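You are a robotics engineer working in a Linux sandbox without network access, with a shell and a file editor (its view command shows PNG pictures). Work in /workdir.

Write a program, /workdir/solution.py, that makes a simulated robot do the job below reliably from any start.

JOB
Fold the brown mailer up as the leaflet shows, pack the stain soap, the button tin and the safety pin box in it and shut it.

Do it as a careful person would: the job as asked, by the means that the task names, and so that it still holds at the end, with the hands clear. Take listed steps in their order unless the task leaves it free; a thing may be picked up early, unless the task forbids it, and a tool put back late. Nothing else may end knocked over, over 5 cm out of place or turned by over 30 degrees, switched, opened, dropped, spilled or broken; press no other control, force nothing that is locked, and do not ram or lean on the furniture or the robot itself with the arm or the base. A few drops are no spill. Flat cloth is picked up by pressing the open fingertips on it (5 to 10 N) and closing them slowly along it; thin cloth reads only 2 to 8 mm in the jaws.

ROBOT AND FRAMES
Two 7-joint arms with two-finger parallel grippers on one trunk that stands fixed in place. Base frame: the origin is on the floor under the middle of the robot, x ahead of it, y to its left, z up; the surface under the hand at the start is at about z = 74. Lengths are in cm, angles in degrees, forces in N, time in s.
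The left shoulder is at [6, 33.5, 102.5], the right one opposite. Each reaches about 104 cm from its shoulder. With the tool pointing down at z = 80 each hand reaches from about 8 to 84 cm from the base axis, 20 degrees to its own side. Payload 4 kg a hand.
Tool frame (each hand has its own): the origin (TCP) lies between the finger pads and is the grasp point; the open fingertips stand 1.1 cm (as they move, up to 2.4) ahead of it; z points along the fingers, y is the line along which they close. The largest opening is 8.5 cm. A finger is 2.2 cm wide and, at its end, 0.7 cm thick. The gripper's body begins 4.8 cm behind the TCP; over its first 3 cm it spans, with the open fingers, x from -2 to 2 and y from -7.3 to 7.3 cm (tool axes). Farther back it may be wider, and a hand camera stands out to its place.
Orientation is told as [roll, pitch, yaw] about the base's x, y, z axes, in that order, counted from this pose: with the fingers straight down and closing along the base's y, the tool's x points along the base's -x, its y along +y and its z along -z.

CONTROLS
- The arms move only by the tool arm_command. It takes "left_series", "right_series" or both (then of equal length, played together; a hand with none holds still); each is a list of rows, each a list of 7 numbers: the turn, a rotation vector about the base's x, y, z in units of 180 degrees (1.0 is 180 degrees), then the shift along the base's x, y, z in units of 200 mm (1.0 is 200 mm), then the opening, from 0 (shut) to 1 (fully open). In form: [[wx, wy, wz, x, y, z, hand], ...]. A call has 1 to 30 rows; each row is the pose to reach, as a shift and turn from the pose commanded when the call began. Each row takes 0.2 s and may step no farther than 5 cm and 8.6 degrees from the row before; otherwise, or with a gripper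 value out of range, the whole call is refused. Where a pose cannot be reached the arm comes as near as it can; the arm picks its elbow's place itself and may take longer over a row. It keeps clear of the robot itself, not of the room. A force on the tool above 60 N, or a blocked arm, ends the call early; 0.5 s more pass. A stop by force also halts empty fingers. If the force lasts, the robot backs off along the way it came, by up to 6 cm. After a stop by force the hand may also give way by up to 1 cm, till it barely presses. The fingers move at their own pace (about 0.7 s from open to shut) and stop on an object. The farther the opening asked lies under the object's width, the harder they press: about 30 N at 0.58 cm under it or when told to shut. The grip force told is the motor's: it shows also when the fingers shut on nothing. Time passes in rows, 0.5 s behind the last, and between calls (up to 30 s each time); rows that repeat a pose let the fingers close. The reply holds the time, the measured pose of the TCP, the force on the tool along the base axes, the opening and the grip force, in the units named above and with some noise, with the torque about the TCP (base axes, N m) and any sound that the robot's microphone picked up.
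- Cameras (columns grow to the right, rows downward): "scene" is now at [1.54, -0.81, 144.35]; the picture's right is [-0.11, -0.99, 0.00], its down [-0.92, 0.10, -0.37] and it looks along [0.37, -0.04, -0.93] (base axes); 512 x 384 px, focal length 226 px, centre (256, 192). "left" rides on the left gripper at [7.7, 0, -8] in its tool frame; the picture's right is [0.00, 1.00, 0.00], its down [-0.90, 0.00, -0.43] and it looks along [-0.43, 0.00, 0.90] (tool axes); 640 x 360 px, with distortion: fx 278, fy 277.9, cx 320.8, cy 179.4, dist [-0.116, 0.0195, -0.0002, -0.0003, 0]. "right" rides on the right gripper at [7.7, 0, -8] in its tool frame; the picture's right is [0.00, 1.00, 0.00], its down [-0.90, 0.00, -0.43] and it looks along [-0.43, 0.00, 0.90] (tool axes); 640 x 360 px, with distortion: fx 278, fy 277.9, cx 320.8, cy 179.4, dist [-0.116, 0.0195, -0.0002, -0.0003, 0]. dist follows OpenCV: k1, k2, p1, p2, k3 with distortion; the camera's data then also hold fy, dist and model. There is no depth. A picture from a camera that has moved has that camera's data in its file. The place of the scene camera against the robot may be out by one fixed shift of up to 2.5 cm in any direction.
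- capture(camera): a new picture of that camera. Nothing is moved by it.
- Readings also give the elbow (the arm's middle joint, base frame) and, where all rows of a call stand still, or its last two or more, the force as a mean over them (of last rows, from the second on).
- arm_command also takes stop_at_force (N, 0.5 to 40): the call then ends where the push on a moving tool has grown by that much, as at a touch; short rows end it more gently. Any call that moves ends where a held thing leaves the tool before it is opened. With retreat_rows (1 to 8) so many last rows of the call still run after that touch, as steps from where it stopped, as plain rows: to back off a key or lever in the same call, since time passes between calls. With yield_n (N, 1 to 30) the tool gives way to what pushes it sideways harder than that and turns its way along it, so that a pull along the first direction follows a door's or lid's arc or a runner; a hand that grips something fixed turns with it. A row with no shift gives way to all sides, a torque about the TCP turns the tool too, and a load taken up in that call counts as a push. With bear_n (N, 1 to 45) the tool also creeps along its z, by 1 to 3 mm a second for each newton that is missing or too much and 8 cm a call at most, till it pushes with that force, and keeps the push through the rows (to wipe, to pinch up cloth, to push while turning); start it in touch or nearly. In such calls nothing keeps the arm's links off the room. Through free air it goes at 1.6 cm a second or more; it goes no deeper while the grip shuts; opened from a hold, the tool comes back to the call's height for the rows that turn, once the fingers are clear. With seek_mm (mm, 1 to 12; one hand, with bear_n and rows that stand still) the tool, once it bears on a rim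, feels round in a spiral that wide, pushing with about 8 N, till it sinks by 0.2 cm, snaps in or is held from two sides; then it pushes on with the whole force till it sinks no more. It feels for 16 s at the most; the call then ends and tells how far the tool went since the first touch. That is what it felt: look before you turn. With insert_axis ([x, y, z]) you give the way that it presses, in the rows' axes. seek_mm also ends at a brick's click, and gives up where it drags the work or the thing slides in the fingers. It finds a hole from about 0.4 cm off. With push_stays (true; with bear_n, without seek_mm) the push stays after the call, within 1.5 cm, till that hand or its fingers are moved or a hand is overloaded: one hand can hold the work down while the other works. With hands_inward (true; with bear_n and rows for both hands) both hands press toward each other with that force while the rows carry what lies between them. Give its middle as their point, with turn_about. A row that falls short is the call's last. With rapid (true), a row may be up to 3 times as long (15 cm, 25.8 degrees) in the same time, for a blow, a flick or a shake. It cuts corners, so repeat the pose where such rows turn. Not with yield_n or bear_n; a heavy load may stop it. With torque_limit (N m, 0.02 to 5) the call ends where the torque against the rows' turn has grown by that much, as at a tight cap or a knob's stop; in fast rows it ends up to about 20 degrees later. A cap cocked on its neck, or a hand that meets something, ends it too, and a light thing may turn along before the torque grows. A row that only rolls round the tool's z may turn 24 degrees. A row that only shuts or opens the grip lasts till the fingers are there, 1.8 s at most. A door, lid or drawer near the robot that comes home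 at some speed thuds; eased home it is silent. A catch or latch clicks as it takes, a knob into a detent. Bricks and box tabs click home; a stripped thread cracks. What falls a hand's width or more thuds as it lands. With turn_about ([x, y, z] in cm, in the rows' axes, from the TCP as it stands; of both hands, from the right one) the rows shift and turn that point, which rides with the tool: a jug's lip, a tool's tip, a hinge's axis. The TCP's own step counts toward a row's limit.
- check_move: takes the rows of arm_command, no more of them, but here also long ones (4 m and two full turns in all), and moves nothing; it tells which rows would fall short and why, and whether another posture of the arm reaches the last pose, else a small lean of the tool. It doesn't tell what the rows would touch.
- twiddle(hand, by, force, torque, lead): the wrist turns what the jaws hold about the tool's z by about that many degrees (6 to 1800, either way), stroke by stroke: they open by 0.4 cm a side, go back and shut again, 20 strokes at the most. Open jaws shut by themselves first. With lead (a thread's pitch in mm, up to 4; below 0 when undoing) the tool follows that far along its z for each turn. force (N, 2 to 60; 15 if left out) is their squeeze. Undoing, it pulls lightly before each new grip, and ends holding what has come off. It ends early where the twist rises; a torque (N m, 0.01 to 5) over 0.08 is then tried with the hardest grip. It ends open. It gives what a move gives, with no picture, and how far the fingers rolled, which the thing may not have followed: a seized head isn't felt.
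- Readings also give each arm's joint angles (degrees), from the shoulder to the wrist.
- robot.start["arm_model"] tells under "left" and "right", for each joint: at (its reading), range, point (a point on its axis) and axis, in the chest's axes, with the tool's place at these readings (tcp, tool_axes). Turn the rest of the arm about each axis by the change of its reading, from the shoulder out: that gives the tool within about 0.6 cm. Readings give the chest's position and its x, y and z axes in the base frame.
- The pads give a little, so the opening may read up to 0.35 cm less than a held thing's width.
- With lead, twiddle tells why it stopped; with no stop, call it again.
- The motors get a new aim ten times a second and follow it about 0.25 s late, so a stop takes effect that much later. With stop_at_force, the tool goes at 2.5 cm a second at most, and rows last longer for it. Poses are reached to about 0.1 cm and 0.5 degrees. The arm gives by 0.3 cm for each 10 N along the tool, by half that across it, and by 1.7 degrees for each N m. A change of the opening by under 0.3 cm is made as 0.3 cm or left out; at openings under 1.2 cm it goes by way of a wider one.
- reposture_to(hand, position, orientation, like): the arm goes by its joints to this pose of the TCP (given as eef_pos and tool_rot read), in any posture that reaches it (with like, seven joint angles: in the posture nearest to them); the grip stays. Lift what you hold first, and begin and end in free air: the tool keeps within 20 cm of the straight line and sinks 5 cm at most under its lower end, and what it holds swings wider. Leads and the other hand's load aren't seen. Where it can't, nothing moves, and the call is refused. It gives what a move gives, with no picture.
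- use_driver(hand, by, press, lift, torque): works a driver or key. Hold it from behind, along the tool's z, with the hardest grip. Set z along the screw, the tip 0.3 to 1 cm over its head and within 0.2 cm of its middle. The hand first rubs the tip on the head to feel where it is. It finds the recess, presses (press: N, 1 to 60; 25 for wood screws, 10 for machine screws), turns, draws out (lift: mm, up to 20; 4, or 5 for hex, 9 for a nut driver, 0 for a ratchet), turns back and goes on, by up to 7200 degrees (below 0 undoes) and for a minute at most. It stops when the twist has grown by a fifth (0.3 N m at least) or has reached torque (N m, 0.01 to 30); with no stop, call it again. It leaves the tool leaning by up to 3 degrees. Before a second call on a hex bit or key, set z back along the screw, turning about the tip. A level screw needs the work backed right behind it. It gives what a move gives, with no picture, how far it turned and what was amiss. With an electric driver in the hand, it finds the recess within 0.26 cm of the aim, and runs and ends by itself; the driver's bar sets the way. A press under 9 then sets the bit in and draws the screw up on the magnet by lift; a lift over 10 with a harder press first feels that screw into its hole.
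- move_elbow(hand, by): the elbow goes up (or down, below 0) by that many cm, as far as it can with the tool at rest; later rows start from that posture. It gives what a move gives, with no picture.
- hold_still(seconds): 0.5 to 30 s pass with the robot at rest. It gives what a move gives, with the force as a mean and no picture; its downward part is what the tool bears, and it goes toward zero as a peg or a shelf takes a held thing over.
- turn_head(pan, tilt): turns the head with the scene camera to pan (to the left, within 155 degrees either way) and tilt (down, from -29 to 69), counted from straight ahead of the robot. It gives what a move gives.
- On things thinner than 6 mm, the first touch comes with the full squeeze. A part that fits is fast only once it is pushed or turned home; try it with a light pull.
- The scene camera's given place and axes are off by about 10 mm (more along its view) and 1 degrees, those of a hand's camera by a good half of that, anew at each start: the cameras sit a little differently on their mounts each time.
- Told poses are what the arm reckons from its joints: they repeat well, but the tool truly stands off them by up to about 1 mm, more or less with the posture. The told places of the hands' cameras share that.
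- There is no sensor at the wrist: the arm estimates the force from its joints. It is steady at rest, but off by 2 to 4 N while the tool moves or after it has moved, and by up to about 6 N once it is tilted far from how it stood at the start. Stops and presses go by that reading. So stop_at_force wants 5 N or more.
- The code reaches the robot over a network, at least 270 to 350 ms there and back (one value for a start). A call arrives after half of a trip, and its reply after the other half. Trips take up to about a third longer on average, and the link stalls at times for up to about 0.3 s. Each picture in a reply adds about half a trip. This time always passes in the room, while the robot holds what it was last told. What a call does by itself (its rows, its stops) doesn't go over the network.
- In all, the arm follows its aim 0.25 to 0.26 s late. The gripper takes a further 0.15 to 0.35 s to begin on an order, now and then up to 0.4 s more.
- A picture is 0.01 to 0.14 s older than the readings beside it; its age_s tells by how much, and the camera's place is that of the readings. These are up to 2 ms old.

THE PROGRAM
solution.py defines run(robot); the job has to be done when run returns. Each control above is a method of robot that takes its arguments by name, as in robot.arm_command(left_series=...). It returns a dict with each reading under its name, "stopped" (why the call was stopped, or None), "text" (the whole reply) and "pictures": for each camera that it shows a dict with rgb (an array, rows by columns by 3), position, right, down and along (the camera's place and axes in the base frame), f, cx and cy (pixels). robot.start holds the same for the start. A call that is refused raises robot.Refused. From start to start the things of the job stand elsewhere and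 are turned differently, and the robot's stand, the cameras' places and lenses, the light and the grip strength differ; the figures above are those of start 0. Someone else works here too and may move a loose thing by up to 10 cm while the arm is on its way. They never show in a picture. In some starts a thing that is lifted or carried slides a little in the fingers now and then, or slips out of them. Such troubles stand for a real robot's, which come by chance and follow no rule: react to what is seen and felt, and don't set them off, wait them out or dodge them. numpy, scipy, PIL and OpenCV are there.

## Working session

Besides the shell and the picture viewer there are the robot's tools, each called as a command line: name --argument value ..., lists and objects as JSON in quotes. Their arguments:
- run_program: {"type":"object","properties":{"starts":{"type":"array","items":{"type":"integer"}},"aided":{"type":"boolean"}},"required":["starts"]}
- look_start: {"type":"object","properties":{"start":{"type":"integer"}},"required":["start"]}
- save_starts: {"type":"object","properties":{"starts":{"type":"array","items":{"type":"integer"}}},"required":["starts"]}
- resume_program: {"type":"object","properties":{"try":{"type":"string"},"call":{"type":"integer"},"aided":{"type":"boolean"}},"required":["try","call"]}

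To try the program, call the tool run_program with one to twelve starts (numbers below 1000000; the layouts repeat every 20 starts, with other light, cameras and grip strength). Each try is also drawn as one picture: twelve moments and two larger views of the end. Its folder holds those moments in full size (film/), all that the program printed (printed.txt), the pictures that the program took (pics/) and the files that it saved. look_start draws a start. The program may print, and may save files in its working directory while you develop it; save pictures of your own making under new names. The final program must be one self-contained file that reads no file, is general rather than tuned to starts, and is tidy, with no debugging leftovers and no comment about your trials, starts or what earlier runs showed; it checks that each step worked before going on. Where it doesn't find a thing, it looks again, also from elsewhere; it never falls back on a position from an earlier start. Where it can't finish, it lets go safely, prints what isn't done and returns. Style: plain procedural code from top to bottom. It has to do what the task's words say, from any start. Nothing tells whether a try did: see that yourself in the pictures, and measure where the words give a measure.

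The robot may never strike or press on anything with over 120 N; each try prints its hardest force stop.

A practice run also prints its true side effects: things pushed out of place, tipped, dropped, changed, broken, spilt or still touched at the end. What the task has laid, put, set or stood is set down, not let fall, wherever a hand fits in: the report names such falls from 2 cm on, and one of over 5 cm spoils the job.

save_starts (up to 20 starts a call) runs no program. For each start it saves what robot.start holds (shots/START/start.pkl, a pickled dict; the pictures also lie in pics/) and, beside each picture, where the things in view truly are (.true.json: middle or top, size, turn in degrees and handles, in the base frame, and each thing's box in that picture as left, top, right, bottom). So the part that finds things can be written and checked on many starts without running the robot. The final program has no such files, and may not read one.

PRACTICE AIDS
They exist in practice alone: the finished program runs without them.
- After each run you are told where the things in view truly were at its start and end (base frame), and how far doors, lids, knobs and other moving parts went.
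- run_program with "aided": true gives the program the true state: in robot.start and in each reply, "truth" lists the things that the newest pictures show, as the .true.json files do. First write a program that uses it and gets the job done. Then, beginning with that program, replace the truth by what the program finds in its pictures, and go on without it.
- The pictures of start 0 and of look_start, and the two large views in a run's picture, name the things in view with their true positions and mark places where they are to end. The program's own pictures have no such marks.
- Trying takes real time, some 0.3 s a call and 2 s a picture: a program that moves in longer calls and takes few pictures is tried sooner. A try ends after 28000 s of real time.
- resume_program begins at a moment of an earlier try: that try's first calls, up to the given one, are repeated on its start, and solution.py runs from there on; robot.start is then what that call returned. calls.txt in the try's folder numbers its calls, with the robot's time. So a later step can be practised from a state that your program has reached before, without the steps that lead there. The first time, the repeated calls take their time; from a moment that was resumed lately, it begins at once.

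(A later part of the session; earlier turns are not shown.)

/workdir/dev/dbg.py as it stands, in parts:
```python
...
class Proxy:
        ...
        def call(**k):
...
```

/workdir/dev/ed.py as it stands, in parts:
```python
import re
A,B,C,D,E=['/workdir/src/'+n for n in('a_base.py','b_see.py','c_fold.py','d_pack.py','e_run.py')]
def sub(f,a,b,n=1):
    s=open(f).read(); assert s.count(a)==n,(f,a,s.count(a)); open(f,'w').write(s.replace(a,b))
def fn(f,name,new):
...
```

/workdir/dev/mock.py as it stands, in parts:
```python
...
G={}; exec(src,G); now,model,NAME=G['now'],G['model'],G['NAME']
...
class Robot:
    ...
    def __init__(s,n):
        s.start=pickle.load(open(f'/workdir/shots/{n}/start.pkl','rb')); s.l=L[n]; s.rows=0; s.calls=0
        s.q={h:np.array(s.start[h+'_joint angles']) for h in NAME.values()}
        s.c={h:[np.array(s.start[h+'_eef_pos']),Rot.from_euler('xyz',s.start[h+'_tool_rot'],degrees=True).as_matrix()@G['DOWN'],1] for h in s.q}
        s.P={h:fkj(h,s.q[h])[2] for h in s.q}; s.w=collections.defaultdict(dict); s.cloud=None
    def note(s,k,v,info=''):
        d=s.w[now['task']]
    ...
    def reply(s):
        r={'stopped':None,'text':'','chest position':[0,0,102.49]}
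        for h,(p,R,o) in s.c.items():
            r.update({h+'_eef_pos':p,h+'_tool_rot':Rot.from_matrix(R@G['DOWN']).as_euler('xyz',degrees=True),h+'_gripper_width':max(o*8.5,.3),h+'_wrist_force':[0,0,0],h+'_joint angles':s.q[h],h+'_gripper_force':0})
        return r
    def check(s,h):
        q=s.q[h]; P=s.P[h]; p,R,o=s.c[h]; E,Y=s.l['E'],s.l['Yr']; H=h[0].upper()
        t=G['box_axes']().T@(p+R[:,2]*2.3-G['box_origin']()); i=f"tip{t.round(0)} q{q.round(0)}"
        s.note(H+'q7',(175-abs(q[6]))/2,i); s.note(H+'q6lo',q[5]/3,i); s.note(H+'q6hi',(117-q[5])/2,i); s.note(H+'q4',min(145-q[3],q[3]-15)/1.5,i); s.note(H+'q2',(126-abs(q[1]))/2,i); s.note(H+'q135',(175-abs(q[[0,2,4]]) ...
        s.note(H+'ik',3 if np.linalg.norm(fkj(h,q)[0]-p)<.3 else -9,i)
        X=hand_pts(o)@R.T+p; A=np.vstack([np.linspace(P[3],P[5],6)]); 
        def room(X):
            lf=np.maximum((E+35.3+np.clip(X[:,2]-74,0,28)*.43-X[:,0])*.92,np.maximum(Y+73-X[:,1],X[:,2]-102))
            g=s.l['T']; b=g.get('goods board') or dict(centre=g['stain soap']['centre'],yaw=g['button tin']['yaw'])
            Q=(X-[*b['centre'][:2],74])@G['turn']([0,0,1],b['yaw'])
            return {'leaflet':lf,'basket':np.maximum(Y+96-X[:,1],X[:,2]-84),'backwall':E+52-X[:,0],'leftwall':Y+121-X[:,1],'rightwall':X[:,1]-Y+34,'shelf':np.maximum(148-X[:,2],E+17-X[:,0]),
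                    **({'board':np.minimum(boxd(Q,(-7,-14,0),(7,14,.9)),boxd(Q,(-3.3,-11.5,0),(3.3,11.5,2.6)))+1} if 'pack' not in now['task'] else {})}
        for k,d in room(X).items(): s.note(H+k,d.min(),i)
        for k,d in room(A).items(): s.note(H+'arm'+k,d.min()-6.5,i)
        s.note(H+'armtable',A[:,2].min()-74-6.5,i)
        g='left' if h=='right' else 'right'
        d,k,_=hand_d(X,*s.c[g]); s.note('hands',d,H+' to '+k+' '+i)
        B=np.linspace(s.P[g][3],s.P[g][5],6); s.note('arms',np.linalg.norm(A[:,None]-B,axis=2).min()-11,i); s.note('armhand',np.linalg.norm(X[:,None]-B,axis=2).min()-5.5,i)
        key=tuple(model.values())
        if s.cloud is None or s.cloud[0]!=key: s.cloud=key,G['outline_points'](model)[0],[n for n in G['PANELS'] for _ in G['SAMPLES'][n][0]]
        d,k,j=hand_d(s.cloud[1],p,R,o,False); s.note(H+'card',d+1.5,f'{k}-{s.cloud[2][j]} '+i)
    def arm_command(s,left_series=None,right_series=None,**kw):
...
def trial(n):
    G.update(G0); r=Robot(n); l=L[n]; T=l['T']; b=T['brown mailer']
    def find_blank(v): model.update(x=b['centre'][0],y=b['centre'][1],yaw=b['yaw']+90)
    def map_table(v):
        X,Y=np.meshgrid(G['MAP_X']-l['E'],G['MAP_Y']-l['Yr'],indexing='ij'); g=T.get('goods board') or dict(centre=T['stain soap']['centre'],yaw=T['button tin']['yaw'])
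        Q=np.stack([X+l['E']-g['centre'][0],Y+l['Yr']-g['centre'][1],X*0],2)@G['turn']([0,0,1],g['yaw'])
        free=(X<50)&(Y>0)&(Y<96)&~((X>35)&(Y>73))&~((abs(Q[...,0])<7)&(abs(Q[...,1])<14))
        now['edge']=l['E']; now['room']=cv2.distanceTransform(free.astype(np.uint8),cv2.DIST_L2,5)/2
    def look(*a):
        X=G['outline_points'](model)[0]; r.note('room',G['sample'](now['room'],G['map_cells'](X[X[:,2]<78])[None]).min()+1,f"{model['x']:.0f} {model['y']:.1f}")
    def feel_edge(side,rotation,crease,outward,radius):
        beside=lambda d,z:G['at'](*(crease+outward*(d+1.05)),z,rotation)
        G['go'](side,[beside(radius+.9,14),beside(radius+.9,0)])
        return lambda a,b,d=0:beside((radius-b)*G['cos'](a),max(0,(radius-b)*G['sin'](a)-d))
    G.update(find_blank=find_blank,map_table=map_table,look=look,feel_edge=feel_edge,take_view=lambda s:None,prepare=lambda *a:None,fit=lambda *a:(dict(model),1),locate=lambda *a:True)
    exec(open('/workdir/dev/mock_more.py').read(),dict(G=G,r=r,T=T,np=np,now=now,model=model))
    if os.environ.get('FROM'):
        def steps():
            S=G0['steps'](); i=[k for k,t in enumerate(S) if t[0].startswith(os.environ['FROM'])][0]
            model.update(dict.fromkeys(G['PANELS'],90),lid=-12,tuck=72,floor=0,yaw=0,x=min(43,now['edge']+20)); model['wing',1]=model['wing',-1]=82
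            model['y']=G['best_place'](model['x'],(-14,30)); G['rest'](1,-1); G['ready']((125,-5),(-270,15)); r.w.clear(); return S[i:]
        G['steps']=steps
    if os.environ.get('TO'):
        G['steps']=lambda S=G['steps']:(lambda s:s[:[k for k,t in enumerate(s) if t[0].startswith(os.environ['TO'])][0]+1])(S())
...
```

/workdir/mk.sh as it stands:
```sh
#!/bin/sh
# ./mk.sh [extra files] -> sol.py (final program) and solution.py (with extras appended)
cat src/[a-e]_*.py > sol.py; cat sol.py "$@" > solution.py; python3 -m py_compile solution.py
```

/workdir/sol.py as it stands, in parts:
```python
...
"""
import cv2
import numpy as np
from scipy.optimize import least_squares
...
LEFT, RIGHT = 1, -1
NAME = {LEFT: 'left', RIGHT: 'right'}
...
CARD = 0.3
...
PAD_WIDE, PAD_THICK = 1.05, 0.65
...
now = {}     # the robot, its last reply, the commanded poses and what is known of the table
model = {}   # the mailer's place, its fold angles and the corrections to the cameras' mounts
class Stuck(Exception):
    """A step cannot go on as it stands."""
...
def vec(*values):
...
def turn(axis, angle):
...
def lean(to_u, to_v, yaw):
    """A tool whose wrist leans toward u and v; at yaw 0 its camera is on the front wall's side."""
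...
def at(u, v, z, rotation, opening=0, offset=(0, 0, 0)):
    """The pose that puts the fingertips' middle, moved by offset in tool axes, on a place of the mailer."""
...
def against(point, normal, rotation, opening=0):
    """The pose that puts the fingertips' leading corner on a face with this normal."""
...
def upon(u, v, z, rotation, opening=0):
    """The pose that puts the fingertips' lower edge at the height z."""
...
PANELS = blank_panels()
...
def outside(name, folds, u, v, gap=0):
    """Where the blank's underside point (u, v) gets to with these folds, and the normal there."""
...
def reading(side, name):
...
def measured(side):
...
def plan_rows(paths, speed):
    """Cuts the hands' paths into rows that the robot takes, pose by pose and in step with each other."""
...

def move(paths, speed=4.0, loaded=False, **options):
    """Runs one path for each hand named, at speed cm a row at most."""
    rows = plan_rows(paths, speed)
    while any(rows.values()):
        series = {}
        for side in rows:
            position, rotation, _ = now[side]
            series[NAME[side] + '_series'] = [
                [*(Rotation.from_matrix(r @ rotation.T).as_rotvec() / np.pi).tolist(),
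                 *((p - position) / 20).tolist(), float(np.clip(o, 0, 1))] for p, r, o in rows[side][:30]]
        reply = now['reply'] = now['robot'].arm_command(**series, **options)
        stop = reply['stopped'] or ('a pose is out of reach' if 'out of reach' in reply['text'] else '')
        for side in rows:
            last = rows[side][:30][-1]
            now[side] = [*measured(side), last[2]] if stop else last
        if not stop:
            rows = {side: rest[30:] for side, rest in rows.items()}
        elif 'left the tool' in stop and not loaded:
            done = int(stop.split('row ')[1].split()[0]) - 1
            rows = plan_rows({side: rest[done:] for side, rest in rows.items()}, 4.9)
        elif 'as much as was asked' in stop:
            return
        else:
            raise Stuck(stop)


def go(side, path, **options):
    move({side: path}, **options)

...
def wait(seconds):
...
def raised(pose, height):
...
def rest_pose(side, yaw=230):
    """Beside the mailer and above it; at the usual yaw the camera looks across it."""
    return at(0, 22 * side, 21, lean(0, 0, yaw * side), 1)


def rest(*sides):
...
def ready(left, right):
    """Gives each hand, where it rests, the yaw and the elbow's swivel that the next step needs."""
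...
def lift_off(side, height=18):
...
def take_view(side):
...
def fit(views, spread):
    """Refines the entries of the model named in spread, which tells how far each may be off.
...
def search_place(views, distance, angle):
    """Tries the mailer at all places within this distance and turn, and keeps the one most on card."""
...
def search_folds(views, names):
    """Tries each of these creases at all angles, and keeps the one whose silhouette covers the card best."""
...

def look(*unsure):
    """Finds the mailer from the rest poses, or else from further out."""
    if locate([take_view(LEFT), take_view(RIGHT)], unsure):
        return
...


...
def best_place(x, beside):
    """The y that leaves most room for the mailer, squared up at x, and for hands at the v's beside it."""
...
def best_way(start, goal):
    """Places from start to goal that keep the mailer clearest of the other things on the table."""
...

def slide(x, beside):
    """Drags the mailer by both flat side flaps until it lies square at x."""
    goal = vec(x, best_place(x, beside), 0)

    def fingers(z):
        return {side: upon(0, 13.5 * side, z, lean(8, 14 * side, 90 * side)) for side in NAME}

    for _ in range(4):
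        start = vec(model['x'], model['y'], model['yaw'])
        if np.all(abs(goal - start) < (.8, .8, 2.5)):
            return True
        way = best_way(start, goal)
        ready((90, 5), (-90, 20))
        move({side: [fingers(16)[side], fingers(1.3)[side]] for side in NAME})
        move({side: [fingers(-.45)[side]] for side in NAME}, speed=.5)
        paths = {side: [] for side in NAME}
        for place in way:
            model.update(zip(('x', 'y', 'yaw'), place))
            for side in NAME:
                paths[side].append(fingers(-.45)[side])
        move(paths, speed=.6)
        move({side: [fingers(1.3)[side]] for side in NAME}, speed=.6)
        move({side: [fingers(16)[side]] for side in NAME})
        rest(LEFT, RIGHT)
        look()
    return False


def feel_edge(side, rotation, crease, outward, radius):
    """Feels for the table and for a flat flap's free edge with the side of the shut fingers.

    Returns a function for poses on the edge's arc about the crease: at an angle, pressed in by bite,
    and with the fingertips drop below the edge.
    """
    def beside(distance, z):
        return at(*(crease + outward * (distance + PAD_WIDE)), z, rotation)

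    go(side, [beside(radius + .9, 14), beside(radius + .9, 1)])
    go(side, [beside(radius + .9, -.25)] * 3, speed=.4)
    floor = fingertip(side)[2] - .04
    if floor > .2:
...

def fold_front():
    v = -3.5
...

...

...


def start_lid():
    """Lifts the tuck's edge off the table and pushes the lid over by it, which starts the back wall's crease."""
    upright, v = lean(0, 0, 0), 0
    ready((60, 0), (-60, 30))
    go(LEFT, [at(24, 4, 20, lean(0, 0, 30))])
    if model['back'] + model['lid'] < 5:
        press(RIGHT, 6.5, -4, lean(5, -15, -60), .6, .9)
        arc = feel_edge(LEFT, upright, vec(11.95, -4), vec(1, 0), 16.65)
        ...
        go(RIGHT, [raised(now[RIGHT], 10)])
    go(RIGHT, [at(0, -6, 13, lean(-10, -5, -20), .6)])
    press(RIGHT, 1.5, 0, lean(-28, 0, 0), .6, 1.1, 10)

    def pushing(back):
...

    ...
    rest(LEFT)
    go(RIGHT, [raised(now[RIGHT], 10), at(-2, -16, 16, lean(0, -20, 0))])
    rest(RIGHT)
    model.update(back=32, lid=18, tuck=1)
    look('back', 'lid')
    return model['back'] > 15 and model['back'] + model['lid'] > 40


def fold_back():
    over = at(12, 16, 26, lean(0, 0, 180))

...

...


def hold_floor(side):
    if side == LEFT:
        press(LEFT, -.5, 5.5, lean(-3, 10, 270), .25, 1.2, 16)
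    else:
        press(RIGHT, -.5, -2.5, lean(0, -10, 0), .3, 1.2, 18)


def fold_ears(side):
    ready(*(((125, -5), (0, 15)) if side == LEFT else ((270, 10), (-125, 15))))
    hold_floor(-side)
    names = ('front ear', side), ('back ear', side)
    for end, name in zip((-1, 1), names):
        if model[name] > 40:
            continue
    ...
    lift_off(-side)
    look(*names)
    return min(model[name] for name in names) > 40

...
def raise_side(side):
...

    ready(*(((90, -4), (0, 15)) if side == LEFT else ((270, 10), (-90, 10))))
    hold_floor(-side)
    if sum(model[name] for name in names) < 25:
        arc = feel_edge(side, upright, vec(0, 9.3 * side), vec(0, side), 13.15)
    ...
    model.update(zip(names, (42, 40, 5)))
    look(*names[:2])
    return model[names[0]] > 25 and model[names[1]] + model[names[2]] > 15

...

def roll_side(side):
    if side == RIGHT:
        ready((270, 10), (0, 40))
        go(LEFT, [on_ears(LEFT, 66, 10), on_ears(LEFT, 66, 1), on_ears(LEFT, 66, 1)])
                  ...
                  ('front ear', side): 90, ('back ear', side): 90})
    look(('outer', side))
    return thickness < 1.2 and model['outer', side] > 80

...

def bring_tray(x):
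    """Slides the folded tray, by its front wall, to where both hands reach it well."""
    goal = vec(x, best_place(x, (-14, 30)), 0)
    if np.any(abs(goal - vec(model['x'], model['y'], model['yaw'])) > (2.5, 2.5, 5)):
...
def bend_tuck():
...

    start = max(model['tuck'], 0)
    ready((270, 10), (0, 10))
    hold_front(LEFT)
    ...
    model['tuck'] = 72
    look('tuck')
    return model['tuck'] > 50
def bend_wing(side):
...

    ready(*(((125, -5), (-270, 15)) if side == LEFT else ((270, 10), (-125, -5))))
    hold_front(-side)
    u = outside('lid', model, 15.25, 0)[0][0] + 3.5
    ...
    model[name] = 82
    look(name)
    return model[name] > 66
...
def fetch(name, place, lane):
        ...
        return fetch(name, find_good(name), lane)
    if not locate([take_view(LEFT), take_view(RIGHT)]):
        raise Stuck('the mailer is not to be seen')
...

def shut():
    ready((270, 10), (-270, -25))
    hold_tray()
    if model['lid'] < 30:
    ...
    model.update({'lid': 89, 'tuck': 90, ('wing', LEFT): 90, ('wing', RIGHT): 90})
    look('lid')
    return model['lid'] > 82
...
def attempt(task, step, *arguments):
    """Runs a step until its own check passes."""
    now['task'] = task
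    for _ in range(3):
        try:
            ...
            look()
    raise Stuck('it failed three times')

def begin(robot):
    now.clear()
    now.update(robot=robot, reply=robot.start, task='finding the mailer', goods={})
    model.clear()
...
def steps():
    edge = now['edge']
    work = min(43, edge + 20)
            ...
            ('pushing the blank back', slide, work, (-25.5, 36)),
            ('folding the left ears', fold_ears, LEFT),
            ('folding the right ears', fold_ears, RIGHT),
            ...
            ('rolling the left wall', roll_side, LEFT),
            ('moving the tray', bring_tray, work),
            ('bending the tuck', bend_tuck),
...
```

View /workdir/v/m.png

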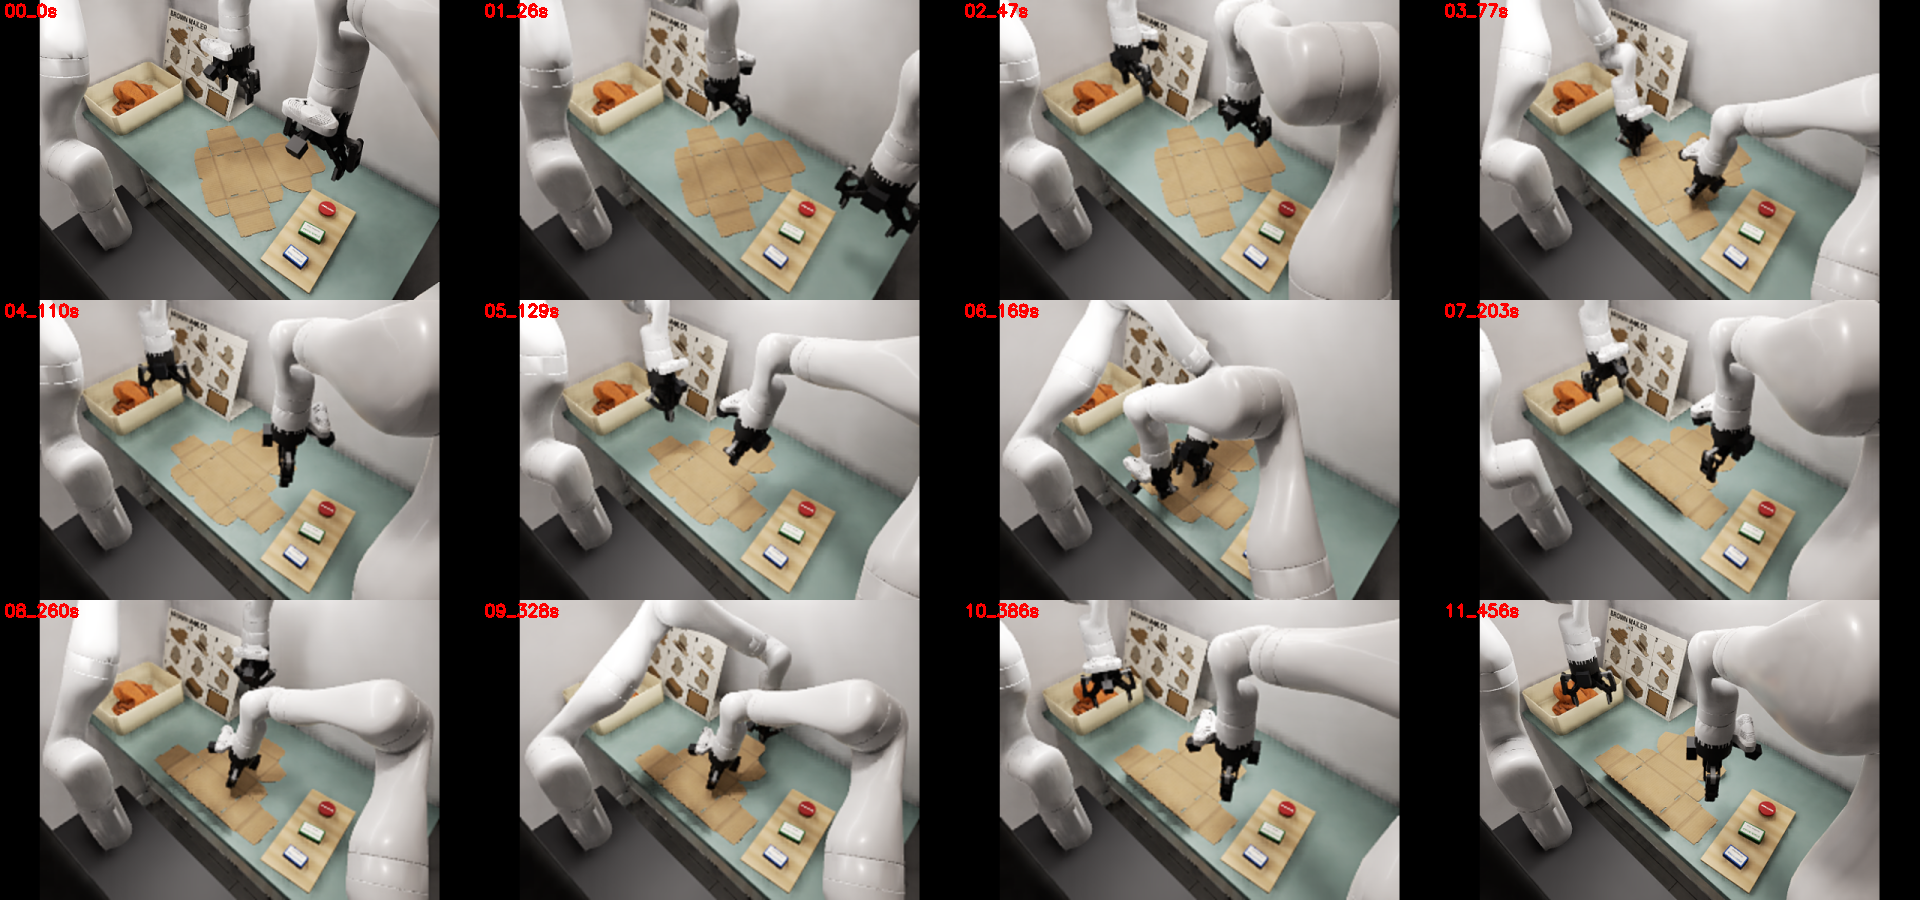

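```bash
cd /workdir
python3 - <<'EOF'
from dev.ed import *
M='/workdir/dev/mock.py'
sub(M,"s.note('armhand',np.linalg.norm(X[:,None]-B,axis=2).min()-5.5,i)",
"s.note('armhand',np.linalg.norm(X[:,None]-B,axis=2).min()-5.5,H+i)\n        U=np.linspace(s.P[g][1],s.P[g][3],12); A2=np.vstack([np.linspace(P[3],P[5],12),np.linspace(P[5],p-R[:,2]*14,6)]); s.note('upper',np.linalg.norm(A2[:,None]-U,axis=2).min()-11,H+i); s.note('upperhand',np.linalg.norm(X[:,None]-U,axis=2).min()-5.5,H+i)")
EOF
export OMP_NUM_THREADS=1; ./mk.sh; for l in 6 0 9 2; do echo L$l; TO="folding the back" TH=9 K="upper|arms|armhand|hands" python3 dev/mock.py "lid|back wall" $l; done
```

```text
L6
rows (931, 73)
lifting the lid        Larmshelf 4.3 #6 x1 tip[15 12 23 ] q[-14 21 -10 90 4 69 90 ]
lifting the lid        hands 2.0 #6 x1 L to wrist tip[ 2 0 18 ] q[-16 18 -36 110 10 61 156 ]
lifting the lid        arms 5.9 #6 x1 tip[ 6 -3 9 ] q[ 31 59 -48 65 32 59 49 ]
lifting the lid        armhand 1.6 #6 x1 Ltip[ 2 0 18 ] q[-16 18 -36 110 10 61 156 ]
lifting the lid        upper -2.7 #6 x1 Rtip[3 0 7 ] q[ 58 60 -36 67 65 70 73 ]
lifting the lid        upperhand -1.6 #6 x1 Rtip[3 0 7 ] q[ 58 60 -36 67 65 70 73 ]
lifting the lid        Rarmshelf 5.8 #6 x1 tip[ -2 -17 17 ] q[ 11 37 -60 102 33 45 69 ]
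folding the back wall  Larmshelf 3.6 #6 x1 tip[18 11 26 ] q[-0 23 5 82 -2 75 6 ]
folding the back wall  hands 2.4 #6 x1 L to finger tip[2 0 3 ] q[ 10 44 1 102 -5 59 -5 ]
folding the back wall  upper 3.8 #6 x1 Rtip[-0 0 8 ] q[ 71 54 -13 69 45 60 78 ]
folding the back wall  upperhand 5.3 #6 x1 Rtip[-0 0 8 ] q[ 71 54 -13 69 45 60 78 ]
folding the back wall  Rarmshelf 5.7 #6 x1 tip[ 0 -22 20 ] q[ 17 38 -59 88 34 73 92 ]
L0
rows (931, 73)
lifting the lid        Larmshelf 3.1 #0 x1 tip[20 8 23 ] q[ -5 26 -32 86 14 72 106 ]
lifting the lid        hands 2.0 #0 x1 L to wrist tip[ 2 0 18 ] q[ -2 22 -48 109 14 61 129 ]
lifting the lid        arms 7.2 #0 x1 tip[ 2 0 18 ] q[ -2 22 -48 109 14 61 129 ]
lifting the lid        armhand -0.2 #0 x1 Ltip[ 2 0 18 ] q[ -2 22 -48 109 14 61 129 ]
lifting the lid        upper 8.1 #0 x1 Rtip[3 0 7 ] q[ 48 50 -46 100 73 66 51 ]
lifting the lid        upperhand 8.9 #0 x1 Rtip[3 0 7 ] q[ 48 50 -46 100 73 66 51 ]
lifting the lid        Rarmshelf 3.4 #0 x1 tip[ 2 -16 18 ] q[ -1 33 -67 106 31 60 43 ]
folding the back wall  Larmshelf 2.9 #0 x1 tip[18 11 26 ] q[ 7 19 -9 89 3 73 -16 ]
folding the back wall  hands 2.4 #0 x1 L to finger tip[2 0 3 ] q[ 17 44 -15 104 -2 55 -28 ]
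folding the back wall  Rarmshelf 3.5 #0 x1 tip[ 0 -22 20 ] q[-12 33 -83 111 36 69 88 ]
L9
rows (924, 73)
lifting the lid        Larmshelf 4.3 #9 x1 tip[15 12 23 ] q[ 7 22 -10 89 4 69 70 ]
lifting the lid        hands 2.0 #9 x1 L to wrist tip[ 2 0 18 ] q[ 9 25 -35 101 11 64 133 ]
lifting the lid        arms 8.2 #9 x1 tip[ 2 0 18 ] q[ 9 25 -35 101 11 64 133 ]
lifting the lid        armhand 0.2 #9 x1 Ltip[ 2 0 18 ] q[ 9 25 -35 101 11 64 133 ]
lifting the lid        upper 7.7 #9 x1 Rtip[3 0 7 ] q[ 42 48 -45 102 74 62 55 ]
lifting the lid        upperhand 8.7 #9 x1 Rtip[3 0 7 ] q[ 42 48 -45 102 74 62 55 ]
lifting the lid        Rarmshelf 6.0 #9 x1 tip[ 0 -6 13 ] q[ 18 39 -59 106 52 55 60 ]
folding the back wall  Larmshelf 3.8 #9 x1 tip[18 11 26 ] q[ 19 24 7 80 -3 76 -12 ]
folding the back wall  hands 2.4 #9 x1 L to finger tip[2 0 3 ] q[ 26 47 -1 94 -12 62 -19 ]
folding the back wall  Rarmshelf 6.3 #9 x1 tip[ 0 -22 20 ] q[-17 35 -81 108 37 70 104 ]
L2
rows (931, 73)
lifting the lid        Larmshelf 4.2 #2 x1 tip[20 8 23 ] q[ 3 30 -20 77 10 74 112 ]
lifting the lid        hands 2.0 #2 x1 L to wrist tip[ 2 0 18 ] q[ 5 23 -35 103 11 63 136 ]
lifting the lid        arms 8.1 #2 x1 tip[ 6 -3 6 ] q[ 13 55 -53 91 38 47 47 ]
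lifting the lid        armhand 0.5 #2 x1 Ltip[ 2 0 18 ] q[ 5 23 -35 103 11 63 136 ]
lifting the lid        upper 6.2 #2 x1 Rtip[3 0 7 ] q[ 44 50 -44 97 73 63 57 ]
lifting the lid        upperhand 7.1 #2 x1 Rtip[3 0 7 ] q[ 44 50 -44 97 73 63 57 ]
lifting the lid        Rarmshelf 5.8 #2 x1 tip[ -0 -10 13 ] q[ 9 36 -63 114 57 45 76 ]
folding the back wall  Larmshelf 3.8 #2 x1 tip[18 11 26 ] q[16 24 6 81 -3 75 -9 ]
folding the back wall  hands 2.4 #2 x1 L to finger tip[2 0 3 ] q[ 24 46 -1 95 -11 62 -17 ]
folding the back wall  Rarmshelf 6.2 #2 x1 tip[ 0 -22 20 ] q[-11 35 -77 105 36 70 103 ]
```

```bash
cd /workdir && python3 - <<'EOF'
from dev.ed import *
sub(A,"import cv2\nimport numpy","import re\n\nimport cv2\nimport numpy")
fn(A,'move','''
def move(paths, speed=4.0, loaded=False, **options):
    """Runs one path for each hand named, at speed cm a row at most."""
    rows = plan_rows(paths, speed)
    while any(rows.values()):
        series = {}
        for side in rows:
            position, rotation, _ = now[side]
            series[NAME[side] + '_series'] = [
                [*(Rotation.from_matrix(r @ rotation.T).as_rotvec() / np.pi).tolist(),
                 *((p - position) / 20).tolist(), float(np.clip(o, 0, 1))] for p, r, o in rows[side][:30]]
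        reply = now['reply'] = now['robot'].arm_command(**series, **options)
        short = re.search(r'\\(row \\d+: [^;]*; short by ([\\d.]+) cm and ([\\d.]+) degrees\\)', reply['text'])
        stop = reply['stopped'] or (short[0] if short else '')
        for side in rows:
            last = rows[side][:30][-1]
            now[side] = [*measured(side), last[2]] if stop else last
        nearly = short and stop == short[0] and float(short[1]) < 1.5 and float(short[2]) < 6
        if not stop:
            rows = {side: rest[30:] for side, rest in rows.items()}
        elif nearly or 'left the tool' in stop and not loaded:
            done = int(re.search(r'row (\\d+)', stop)[1]) - (not nearly)
            rows = plan_rows({side: rest[done:] or [now[side]] for side, rest in rows.items()}, 4.9)
        elif 'as much as was asked' in stop:
            return
        else:
            raise Stuck(stop)
''')
fn(A,'press','''
def press(side, u, v, rotation, opening, force, height=14):
    """Holds the mailer down with the fingertips."""
    go(side, [upon(u, v, height, rotation, opening), upon(u, v, 1.3, rotation, opening)])
    wanted, z = reading(side, 'wrist_force')[2] + force, CARD - .7
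    for _ in range(4):
        go(side, [upon(u, v, z, rotation, opening)] * 2, speed=.5)
        lacking = wanted - reading(side, 'wrist_force')[2]
        if lacking < 4:
            return
        z -= min(.55, lacking / 25)
''')

fn(B,'locate','''
def locate(views):
    """Updates the mailer's place and folds from these views. The creases in work may stand at any angle."""
    believed, unsure = dict(model), list(now['creases'])
    spread = {'x': 2, 'y': 2, 'yaw': 5, **{name: 5 for name in PANELS if believed[name] or name in unsure}}
    best, most = believed, 0
    for search in (False, True):
        model.update(believed)
        if search:
            search_place(views, 14, 32)
        for _ in range(2):
            search_folds(views, unsure)
            state, share = fit(views, spread)
            model.update(state)
            if share > most:
                best, most = state, share
            if share > .93:
                break
        if most > .88:
            break
    model.update(best if most > .75 else believed)
    return most > .75
''')
sub(B,"def look(*unsure):","def look():")
sub(B,"locate([take_view(LEFT), take_view(RIGHT)], unsure)","locate([take_view(LEFT), take_view(RIGHT)])",2)

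fn(C,'slide','''
def slide(x, beside):
    """Drags the mailer by both flat side flaps until it lies square at x."""
    goal = vec(x, best_place(x, beside), 0)

    def fingers(z):
        return {side: upon(0, 13.5 * side, z, lean(8, 14 * side, 90 * side)) for side in NAME}

    for _ in range(5):
        start = vec(model['x'], model['y'], model['yaw'])
        if np.all(abs(goal - start) < (1, 1.3, 4)):
            return
        lag = .15 * (goal - start) + np.clip(goal - start, (-.3, -.3, -2), (.3, .3, 2))
        way = best_way(start, goal) + [goal + lag]
        ready((90, 5), (-90, 20))
        move({side: [fingers(16)[side], fingers(1.3)[side]] for side in NAME})
        move({side: [fingers(-.45)[side]] for side in NAME}, speed=.5)
        paths = {side: [] for side in NAME}
        for place in way:
            model.update(zip(('x', 'y', 'yaw'), place))
            for side in NAME:
                paths[side].append(fingers(-.45)[side])
        move(paths, speed=.9)
        move({side: [fingers(1.3)[side]] for side in NAME}, speed=.6)
        move({side: [fingers(16)[side]] for side in NAME})
        rest(LEFT, RIGHT)
        model.update(zip(('x', 'y', 'yaw'), goal))
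        look()
    raise Stuck('the blank does not slide into place')


def slide_near():
    """Near the table's edge there is room for a hand behind the lid."""
    slide(max(now['edge'] + 10.5, 31), (0,))


def working_x():
    return min(43, now['edge'] + 20)


def slide_back():
    """Further back there is room for the hands in front of the mailer and beside it."""
    slide(working_x(), (-25.5, 36))
''')
fn(C,'fold_front','')
sub(C,'''def start_lid():
    """Lifts the tuck's edge off the table and pushes the lid over by it, which starts the back wall's crease."""
    upright, v = lean(0, 0, 0), 0
    ready((60, 0), (-60, 30))
''','''def start_lid():
    """Lifts the tuck's edge off the table and pushes the lid over by it, which starts the back wall's crease."""
    now['creases'] = 'back', 'lid'
    slide_near()
    upright, v = lean(0, 0, 0), 0
    ready((60, 10), (-60, 30))
''')
sub(C,"press(RIGHT, 6.5, -4, lean(5, -15, -60), .6, .9)","press(RIGHT, 6.5, -4, lean(5, -15, -60), .6, 22)")
sub(C,'''    go(RIGHT, [at(0, -6, 13, lean(-10, -5, -20), .6)])
    press(RIGHT, 1.5, 0, lean(-28, 0, 0), .6, 1.1, 10)
''','''    hold_behind_front()
''')
sub(C,'''    go(RIGHT, [raised(now[RIGHT], 10), at(-2, -16, 16, lean(0, -20, 0))])
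    rest(RIGHT)
    model.update(back=32, lid=18, tuck=1)
    look('back', 'lid')
''','''    lift_off(RIGHT, 12)
    model.update(back=32, lid=18, tuck=1)
    look()
''')
sub(C,'''def start_lid():''','''def hold_behind_front():
    """Holds the floor down with the right hand leaning out of the way of the back wall and of the left arm."""
    press(RIGHT, -1.8, -1.5, lean(-22, -14, 32), .5, 26, 10)


def start_lid():''')
fn(C,'fold_back','''
def way_under_lid():
    return [at(u, v, z, lean(tilt, 0, 180)) for u, v, z, tilt in
            ((12, 16, 26, 0), (28.5, 0, 25, 0), (28.5, 0, 1, 0), (25, 0, 1, 12), (22, 0, 1, 20), (18, 0, 1.2, 28),
             (14, 0, 1.6, 35))]


def start_front():
    """Holds the front wall flat and lifts the rest of the blank, which starts the front wall's crease."""
    def lifting(angle):
        pivot, rotation = vec(-5.65, 0, 0), turn([0, -1, 0], angle)
        point, normal = outside('back', {'back': 35}, 8.2, 0)
        return against(pivot + rotation @ (point - pivot), rotation @ normal, lean(37, 0, 180))

    now['creases'] = 'front', 'back', 'lid'
    slide_near()
    ready((180, 5), (-90, 20))
    press(RIGHT, -6.9, 0, lean(0, -20, -90), 0, 28)
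    way_in = way_under_lid()
    go(LEFT, way_in[:3])
    go(LEFT, way_in[3:] + [lifting(angle) for angle in (*range(3, 49, 3), 48)], speed=1)
    go(LEFT, [lifting(angle) for angle in range(44, 11, -8)] + way_in[::-1])
    rest(LEFT)
    go(RIGHT, [raised(now[RIGHT], 4)], speed=.5)
    lift_off(RIGHT, 12)
    model['front'] = 22
    look()
    return model['front'] > 12


def fold_back():
    def pushing(back):
        rotation = lean(np.interp(back, [60, 140], [37, 25]), 0, 180)
        return against(*outside('back', {'back': back}, 10.75, 0), rotation)

    now['creases'] = 'back', 'lid'
    slide_near()
    ready((180, 5), (0, 15))
    hold_behind_front()
    way_in = way_under_lid()
    go(LEFT, way_in[:3])
    go(LEFT, way_in[3:], speed=1)
    go(LEFT, [pushing(back) for back in (*range(40, 147, 5), 147)])
    wait(20)
    go(LEFT, [pushing(back) for back in range(140, 55, -10)] + way_in[::-1])
    rest(LEFT)
    lift_off(RIGHT, 12)
    model.update(back=70, lid=-12)
    look()
    return model['back'] > 57


def fold_front():
    v = -2

    def tool(angle):
        return lean(np.interp(angle, [45, 110], [0, -20]), -25, 0)

    def pushing(angle):
        if angle > 80:
            return against(*outside('front', {'front': angle}, -10.45, v), tool(angle))
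        point = outside('front', {'front': angle}, -11.9 + np.interp(angle, [30, 60], [.5, 0]), v)[0]
        return at(*point - vec(0, 0, np.clip(point[2] - .5, 0, 1.4)), tool(angle), 0, vec(-PAD_WIDE, 0, 0))

    now['creases'] = 'front',
    slide_back()
    ready((0, 10), (0, 20))
    press(LEFT, .8, 2.5, lean(18, 0, 0), .8, 28)
    go(RIGHT, [at(-13.8, v - 8, 18, tool(0)), at(-13.8, v - 2, 5, tool(0)), at(-13.8, v, .5, tool(0))])
    go(RIGHT, [pushing(angle) for angle in (*range(12, 60, 3), *range(60, 146, 5), 145)], speed=1)
    wait(8)
    go(RIGHT, [pushing(angle) for angle in range(140, 59, -10)] + [at(-12, v - 4, 12, tool(0)), at(-9, -17, 18, tool(0))])
    rest(RIGHT)
    lift_off(LEFT)
    model['front'] = 72
    look()
    return model['front'] > 55
''')
fn(C,'hold_floor','')
sub(C,'''    ready(*(((125, -5), (0, 15)) if side == LEFT else ((270, 10), (-125, 15))))
    hold_floor(-side)
    names = ('front ear', side), ('back ear', side)
    for end, name in zip((-1, 1), names):
''','''    names = now['creases'] = ('front ear', side), ('back ear', side)
    slide_back()
    ready(*(((125, -5), (-270, 15)) if side == LEFT else ((270, 10), (-125, 15))))
    press(-side, 0, 0, lean(0, -12 * side, -270 * side), .75, 30, 16)
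    for end, name in zip((-1, 1), names):
''')
sub(C,"    look(*names)\n","    look()\n")
sub(C,'''    ready(*(((90, -4), (0, 15)) if side == LEFT else ((270, 10), (-90, 10))))
    hold_floor(-side)
''','''    now['creases'] = names[:2]
    if side == RIGHT and model['outer', side] < 8:
        slide_back()
    ready(*(((90, -4), (-270, 15)) if side == LEFT else ((270, 10), (-90, 10))))
    press(-side, 0, -4 * side, lean(0, -12 * side, -270 * side), .75, 26, 16)
''')
sub(C,"    look(*names[:2])\n","    look()\n")
sub(C,'''def roll_side(side):
''','''def roll_side(side):
    now['creases'] = ('outer', side), ('top', side), ('inner', side)
''')
sub(C,"    look(('outer', side))\n","    now['creases'] = ('outer', side),\n    look()\n")
sub(C,'''def bring_tray(x):''','''def bring_tray():''')
sub(C,"goal = vec(x, best_place(x, (-14, 30)), 0)","goal = vec(working_x(), best_place(working_x(), (-14, 30)), 0)")
sub(C,"    start = max(model['tuck'], 0)\n","    now['creases'] = 'tuck',\n    start = max(model['tuck'], 0)\n")
sub(C,"look('tuck')","look()")
sub(C,"    ready(*(((125, -5), (-270, 15)) if side == LEFT else ((270, 10), (-125, -5))))\n    hold_front","    now['creases'] = name,\n    ready(*(((125, -5), (-270, 15)) if side == LEFT else ((270, 10), (-125, -5))))\n    hold_front")
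sub(C,"look(name)","look()")
sub(D,"def shut():\n","def shut():\n    now['creases'] = 'lid',\n")
sub(D,"look('lid')","look()")
sub(E,"    now['task'] = task\n    for _ in range(3):","    now.update(task=task, creases=())\n    for _ in range(4):")
sub(E,"it failed three times","it failed four times")
sub(E,"task='finding the mailer', goods={}","task='finding the mailer', creases=(), goods={}")
s=open(E).read(); i=s.index("    edge = now['edge']"); j=s.index("            ('folding the left ears'")
open(E,'w').write(s[:i]+'''    return [('lifting the lid', start_lid),
            ('creasing the front wall', start_front),
            ('folding the back wall', fold_back),
            ('folding the front wall', fold_front),
'''+s[j:])
sub(E,"bring_tray, work)","bring_tray)")
M='/workdir/dev/mock.py'
sub(M,"h+'_wrist_force':[0,0,0]","h+'_wrist_force':[0,0,(lambda z:25*max(0,74.3-z) if z<74.0 and s.pressing else 0)((p+R[:,2]*G['finger_length'](o))[2])]")
sub(M,"s.cloud=None\n","s.cloud=None; s.pressing=False\n")
open('/workdir/dev/mock_more.py','a').write('''
_press=G['press']
def _pr(*a):
    r.pressing=True; _press(*a); r.pressing=False
G['press']=_pr
''')
EOF
export OMP_NUM_THREADS=1; ./mk.sh; TO="raising the left" TH=2.5 python3 dev/mock.py "." | cut -c1-150
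```

```text
rows (1793, 148)
finding the mailer     Larmshelf 1.8 #0 x2 tip[ 3 3 30 ] q[ -2 15 -32 88 8 79 142 ]
finding the mailer     Rarmshelf 1.4 #0 x3 tip[ 2 -34 31 ] q[-16 16 -49 89 12 80 139 ]
lifting the lid        Lq7 -7.4 #19 x5 tip[30 0 0 ] q[ 37 57 38 80 -39 57 190 ]
lifting the lid        arms -2.8 #19 x5 tip[ 6 -3 9 ] q[ 18 52 -55 90 38 49 40 ]
lifting the lid        armhand -0.6 #19 x5 Rtip[ 6 -3 9 ] q[ 18 52 -55 90 38 49 40 ]
lifting the lid        upper -1.7 #17 x5 Rtip[ -1 -10 15 ] q[ 27 25 -45 113 39 43 0 ]
lifting the lid        upperhand -0.1 #19 x5 Rtip[ 2 -2 10 ] q[ 27 46 -55 102 61 45 59 ]
lifting the lid        Rq6lo 2.0 #0 x2 tip[ 0 -12 -0 ] q[ 28 40 -25 127 47 6 -29 ]
lifting the lid        Lswing -3.6 #16 x7 [ 26 6 43 119 -5 57 139 ]->[-57 10 -50 116 9 57 122 ]
lifting the lid        Rswing 2.4 #7 x1 [ 25 5 -10 119 1 56 31 ]->[-26 17 -73 117 19 59 11 ]
lifting the lid        Lq6lo 1.5 #11 x1 tip[-5 12 -0 ] q[-24 37 -24 143 -20 4 87 ]
lifting the lid        Lq4 1.2 #11 x1 tip[-5 12 -0 ] q[-24 37 -24 143 -20 4 87 ]
creasing the front wal Larmbackwall 0.4 #19 x20 tip[18 0 1 ] q[ 34 64 39 69 -36 88 8 ]
creasing the front wal Lcard -1.6 #0 x20 wrist-tuck tip[10 0 2 ] q[ 38 62 34 77 -35 89 4 ]
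creasing the front wal Rq6lo 0.4 #18 x8 tip[-7 1 -1 ] q[ 49 42 -16 121 46 1 -15 ]
creasing the front wal Lbackwall 2.3 #19 x1 tip[28 0 25 ] q[ 41 42 51 62 -31 88 3 ]
folding the back wall  Larmbackwall 0.4 #19 x20 tip[18 0 1 ] q[ 34 64 39 69 -36 88 8 ]
folding the back wall  Lcard -0.2 #0 x20 bar-tuck tip[7 0 5 ] q[ 42 55 35 86 -34 84 5 ]
folding the back wall  Lbackwall 2.3 #19 x1 tip[28 0 25 ] q[ 41 42 51 62 -31 88 3 ]
folding the front wall Lq7 -13.9 #4 x18 tip[ 0 22 20 ] q[ 26 13 44 112 -11 59 203 ]
folding the front wall hands 0.2 #0 x20 R to cam tip[-3 -1 3 ] q[ 66 41 11 117 14 -9 105 ]
folding the front wall Lcard 2.5 #0 x20 box-back tip[-0 2 -1 ] q[ -2 52 -32 102 24 51 139 ]
folding the front wall Rq6lo -5.4 #9 x20 tip[-3 -1 3 ] q[ 47 38 -2 126 3 -16 129 ]
folding the front wall Lswing -3.2 #19 x3 [ 30 12 47 114 -10 59 201 ]->[-45 15 -44 111 12 59 175 ]
folding the left ears  Lleaflet 1.9 #0 x5 tip[10 12 1 ] q[-19 53 7 103 -59 60 127 ]
folding the right ears Rq6lo -6.3 #19 x20 tip[-11 -13 1 ] q[-11 69 -53 136 -8 -19 51 ]
folding the right ears Lswing -5.2 #19 x20 [ 43 16 64 114 -16 60 -61 ]->[-40 13 -37 111 9 58 -92 ]
raising the right wall Rq6lo -1.4 #19 x17 tip[ 0 -17 1 ] q[-23 68 -51 125 31 -4 58 ]
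raising the right wall Rboard 1.5 #8 x7 tip[ 0 -24 0 ] q[ 29 47 -18 97 21 40 32 ]
raising the left wall  Rcard 1.0 #0 x20 cam-('inner', -1) tip[ 0 -3 0 ] q[ 34 52 -25 90 21 34 -155 ]
raising the left wall  Lswing -7.7 #19 x20 [-64 43 -93 111 45 77 47 ]->[ 8 10 20 113 -4 58 103 ]
raising the left wall  Lbasket 2.2 #2 x12 tip[ 0 17 1 ] q[-44 56 -19 109 -34 48 149 ]
```

```bash
cd /workdir && python3 - <<'EOF'
from dev.ed import *
sub(A,"return at(0, 22 * side, 21, lean(0, 0, yaw * side), 1)","return at(max(0, 39 - model['x']), 22 * side, 21, lean(0, 0, yaw * side), 1)")
sub(C,"press(RIGHT, -6.9, 0, lean(0, -20, -90), 0, 28)","press(RIGHT, -6.9, 0, lean(0, -8, -90), 0, 28)")
sub(C,"return lean(np.interp(angle, [45, 110], [0, -20]), -25, 0)","return lean(np.interp(angle, [45, 110], [0, -25]), 0, 0)")
sub(C,'''    ready((0, 10), (0, 20))
    press(LEFT, .8, 2.5, lean(18, 0, 0), .8, 28)
''','''    ready((270, 10), (0, 20))
    press(LEFT, 1.8, 2.5, lean(8, 27, 270), 0, 30)
''')
sub(C,"np.clip(point[2] - .5, 0, 1.4)","np.clip(point[2] - .25, 0, 1.4)")
sub(C,"go(RIGHT, [at(-13.8, v - 8, 18, tool(0)), at(-13.8, v - 2, 5, tool(0)), at(-13.8, v, .5, tool(0))])","go(RIGHT, [at(-13.8, -17, 18, tool(0)), at(-13.8, v, 12, tool(0)), at(-13.8, v, .25, tool(0))])")
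sub(C,"[at(-12, v - 4, 12, tool(0)), at(-9, -17, 18, tool(0))]","[at(-12, v, 12, tool(0)), at(-11, -17, 18, tool(0))]")
sub(C,'''    ready(*(((90, -4), (-270, 15)) if side == LEFT else ((270, 10), (-90, 10))))
    press(-side, 0, -4 * side, lean(0, -12 * side, -270 * side), .75, 26, 16)
''','''    if side == LEFT:
        ready((90, -4), (0, 15))
        press(RIGHT, -.5, -3, lean(0, 0, 0), .6, 26, 18)
    else:
        ready((270, 10), (-90, 10))
        press(LEFT, 0, 5.5, lean(0, 10, 270), .7, 26, 16)
''')
EOF
export OMP_NUM_THREADS=1; ./mk.sh; TO="raising the left" TH=2.5 python3 dev/mock.py "." | cut -c1-150; echo OLD; cat src_075/[a-e]_*.py > sol.py;  TO="raising the left" TH=2.5 python3 dev/mock.py "ears|raising" | cut -c1-150; ./mk.sh
```

```text
rows (1798, 145)
finding the mailer     Larmshelf 1.8 #0 x2 tip[ 3 3 30 ] q[ -2 15 -32 88 8 79 142 ]
finding the mailer     Rarmshelf 1.4 #0 x3 tip[ 2 -34 31 ] q[-16 16 -49 89 12 80 139 ]
lifting the lid        Rq6lo 1.8 #0 x2 tip[ 0 -12 -0 ] q[ 29 40 -25 127 43 6 -25 ]
lifting the lid        Rswing 2.4 #7 x1 [ 25 5 -10 118 1 56 31 ]->[-26 17 -73 117 19 59 11 ]
lifting the lid        Lq6lo 1.5 #11 x1 tip[-5 12 -0 ] q[-24 37 -24 143 -20 4 87 ]
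lifting the lid        Lq4 1.2 #11 x1 tip[-5 12 -0 ] q[-24 37 -24 143 -20 4 87 ]
lifting the lid        Lswing 0.6 #16 x1 [ 18 10 34 114 -7 58 140 ]->[-43 13 -38 112 9 58 121 ]
creasing the front wal Larmbackwall 0.4 #19 x20 tip[18 0 1 ] q[ 12 60 -10 68 -0 79 -18 ]
creasing the front wal Larmshelf 2.2 #0 x3 tip[20 8 26 ] q[ 5 24 -16 82 7 75 -21 ]
creasing the front wal Lcard -1.6 #0 x20 wrist-tuck tip[10 0 2 ] q[ 11 60 -19 76 2 79 -26 ]
creasing the front wal Lbackwall 2.3 #19 x1 tip[28 0 21 ] q[ 14 38 -7 66 4 76 -20 ]
folding the back wall  Larmbackwall 0.4 #19 x20 tip[18 0 1 ] q[ 11 60 -10 68 0 79 -19 ]
folding the back wall  Larmshelf 2.1 #19 x3 tip[20 8 26 ] q[ 6 23 -8 83 3 74 -14 ]
folding the back wall  Lcard -0.2 #0 x20 bar-tuck tip[7 0 5 ] q[ 10 53 -21 85 2 74 -29 ]
folding the back wall  Lbackwall 2.3 #19 x1 tip[28 0 21 ] q[ 14 38 -7 66 5 76 -21 ]
folding the front wall Lcard 0.6 #0 x20 knuckle-back tip[ 2 2 -1 ] q[-23 52 -35 114 -1 28 -91 ]
folding the left ears  Lleaflet 1.9 #0 x5 tip[10 12 1 ] q[-19 53 7 103 -59 60 127 ]
folding the left ears  Lswing -5.7 #19 x20 [-64 30 -79 111 33 67 27 ]->[ 12 10 24 113 -5 58 70 ]
folding the right ears Rq6lo -6.3 #19 x20 tip[-11 -13 1 ] q[-11 69 -53 136 -8 -19 51 ]
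folding the right ears Lswing -5.2 #19 x20 [ 43 16 64 114 -16 60 -61 ]->[-40 13 -37 111 9 58 -92 ]
raising the right wall Rq6lo -1.4 #19 x17 tip[ 0 -17 1 ] q[-23 68 -51 125 31 -4 58 ]
raising the right wall Rboard 1.5 #8 x7 tip[ 0 -24 0 ] q[ 29 47 -18 97 21 40 32 ]
raising the left wall  hands 2.2 #0 x20 L to knuckle tip[0 7 9 ] q[-38 42 -21 120 -43 48 148 ]
raising the left wall  Lswing -7.6 #19 x20 [-64 43 -93 111 44 77 48 ]->[ 8 10 20 113 -4 58 103 ]
raising the left wall  Lbasket 2.2 #2 x12 tip[ 0 17 1 ] q[-44 56 -19 109 -34 48 149 ]
OLD
rows (1772, 132)
folding the left ears  Lleaflet 1.9 #0 x5 tip[10 12 1 ] q[-20 53 6 103 -58 60 127 ]
folding the right ears Lcard 2.4 #0 x20 knuckle-front tip[-1 4 -1 ] q[ -3 39 -20 128 20 10 -122 ]
folding the right ears Rq6lo -6.3 #19 x20 tip[-11 -13 1 ] q[-11 69 -53 136 -8 -19 51 ]
folding the right ears Lswing -5.2 #19 x20 [ 43 16 64 114 -16 60 -61 ]->[-40 13 -37 111 9 58 -92 ]
raising the right wall Lcard 2.4 #0 x20 knuckle-front tip[-1 4 -1 ] q[ -4 39 -21 128 23 11 -124 ]
raising the right wall Rq6lo -1.4 #19 x17 tip[ 0 -17 1 ] q[-23 68 -51 125 31 -4 58 ]
raising the right wall Rboard 1.5 #8 x7 tip[ 0 -24 0 ] q[ 29 47 -18 97 21 40 32 ]
raising the left wall  Rcard 2.0 #0 x20 knuckle-('front ear', -1) tip[-0 -3 -1 ] q[ 36 53 -24 88 22 36 113 ]
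raising the left wall  Lswing -7.6 #19 x20 [-65 43 -93 111 44 77 48 ]->[ 8 10 20 113 -4 58 103 ]
raising the left wall  Lbasket 2.2 #2 x12 tip[ 0 17 1 ] q[-44 56 -19 109 -34 48 149 ]
```

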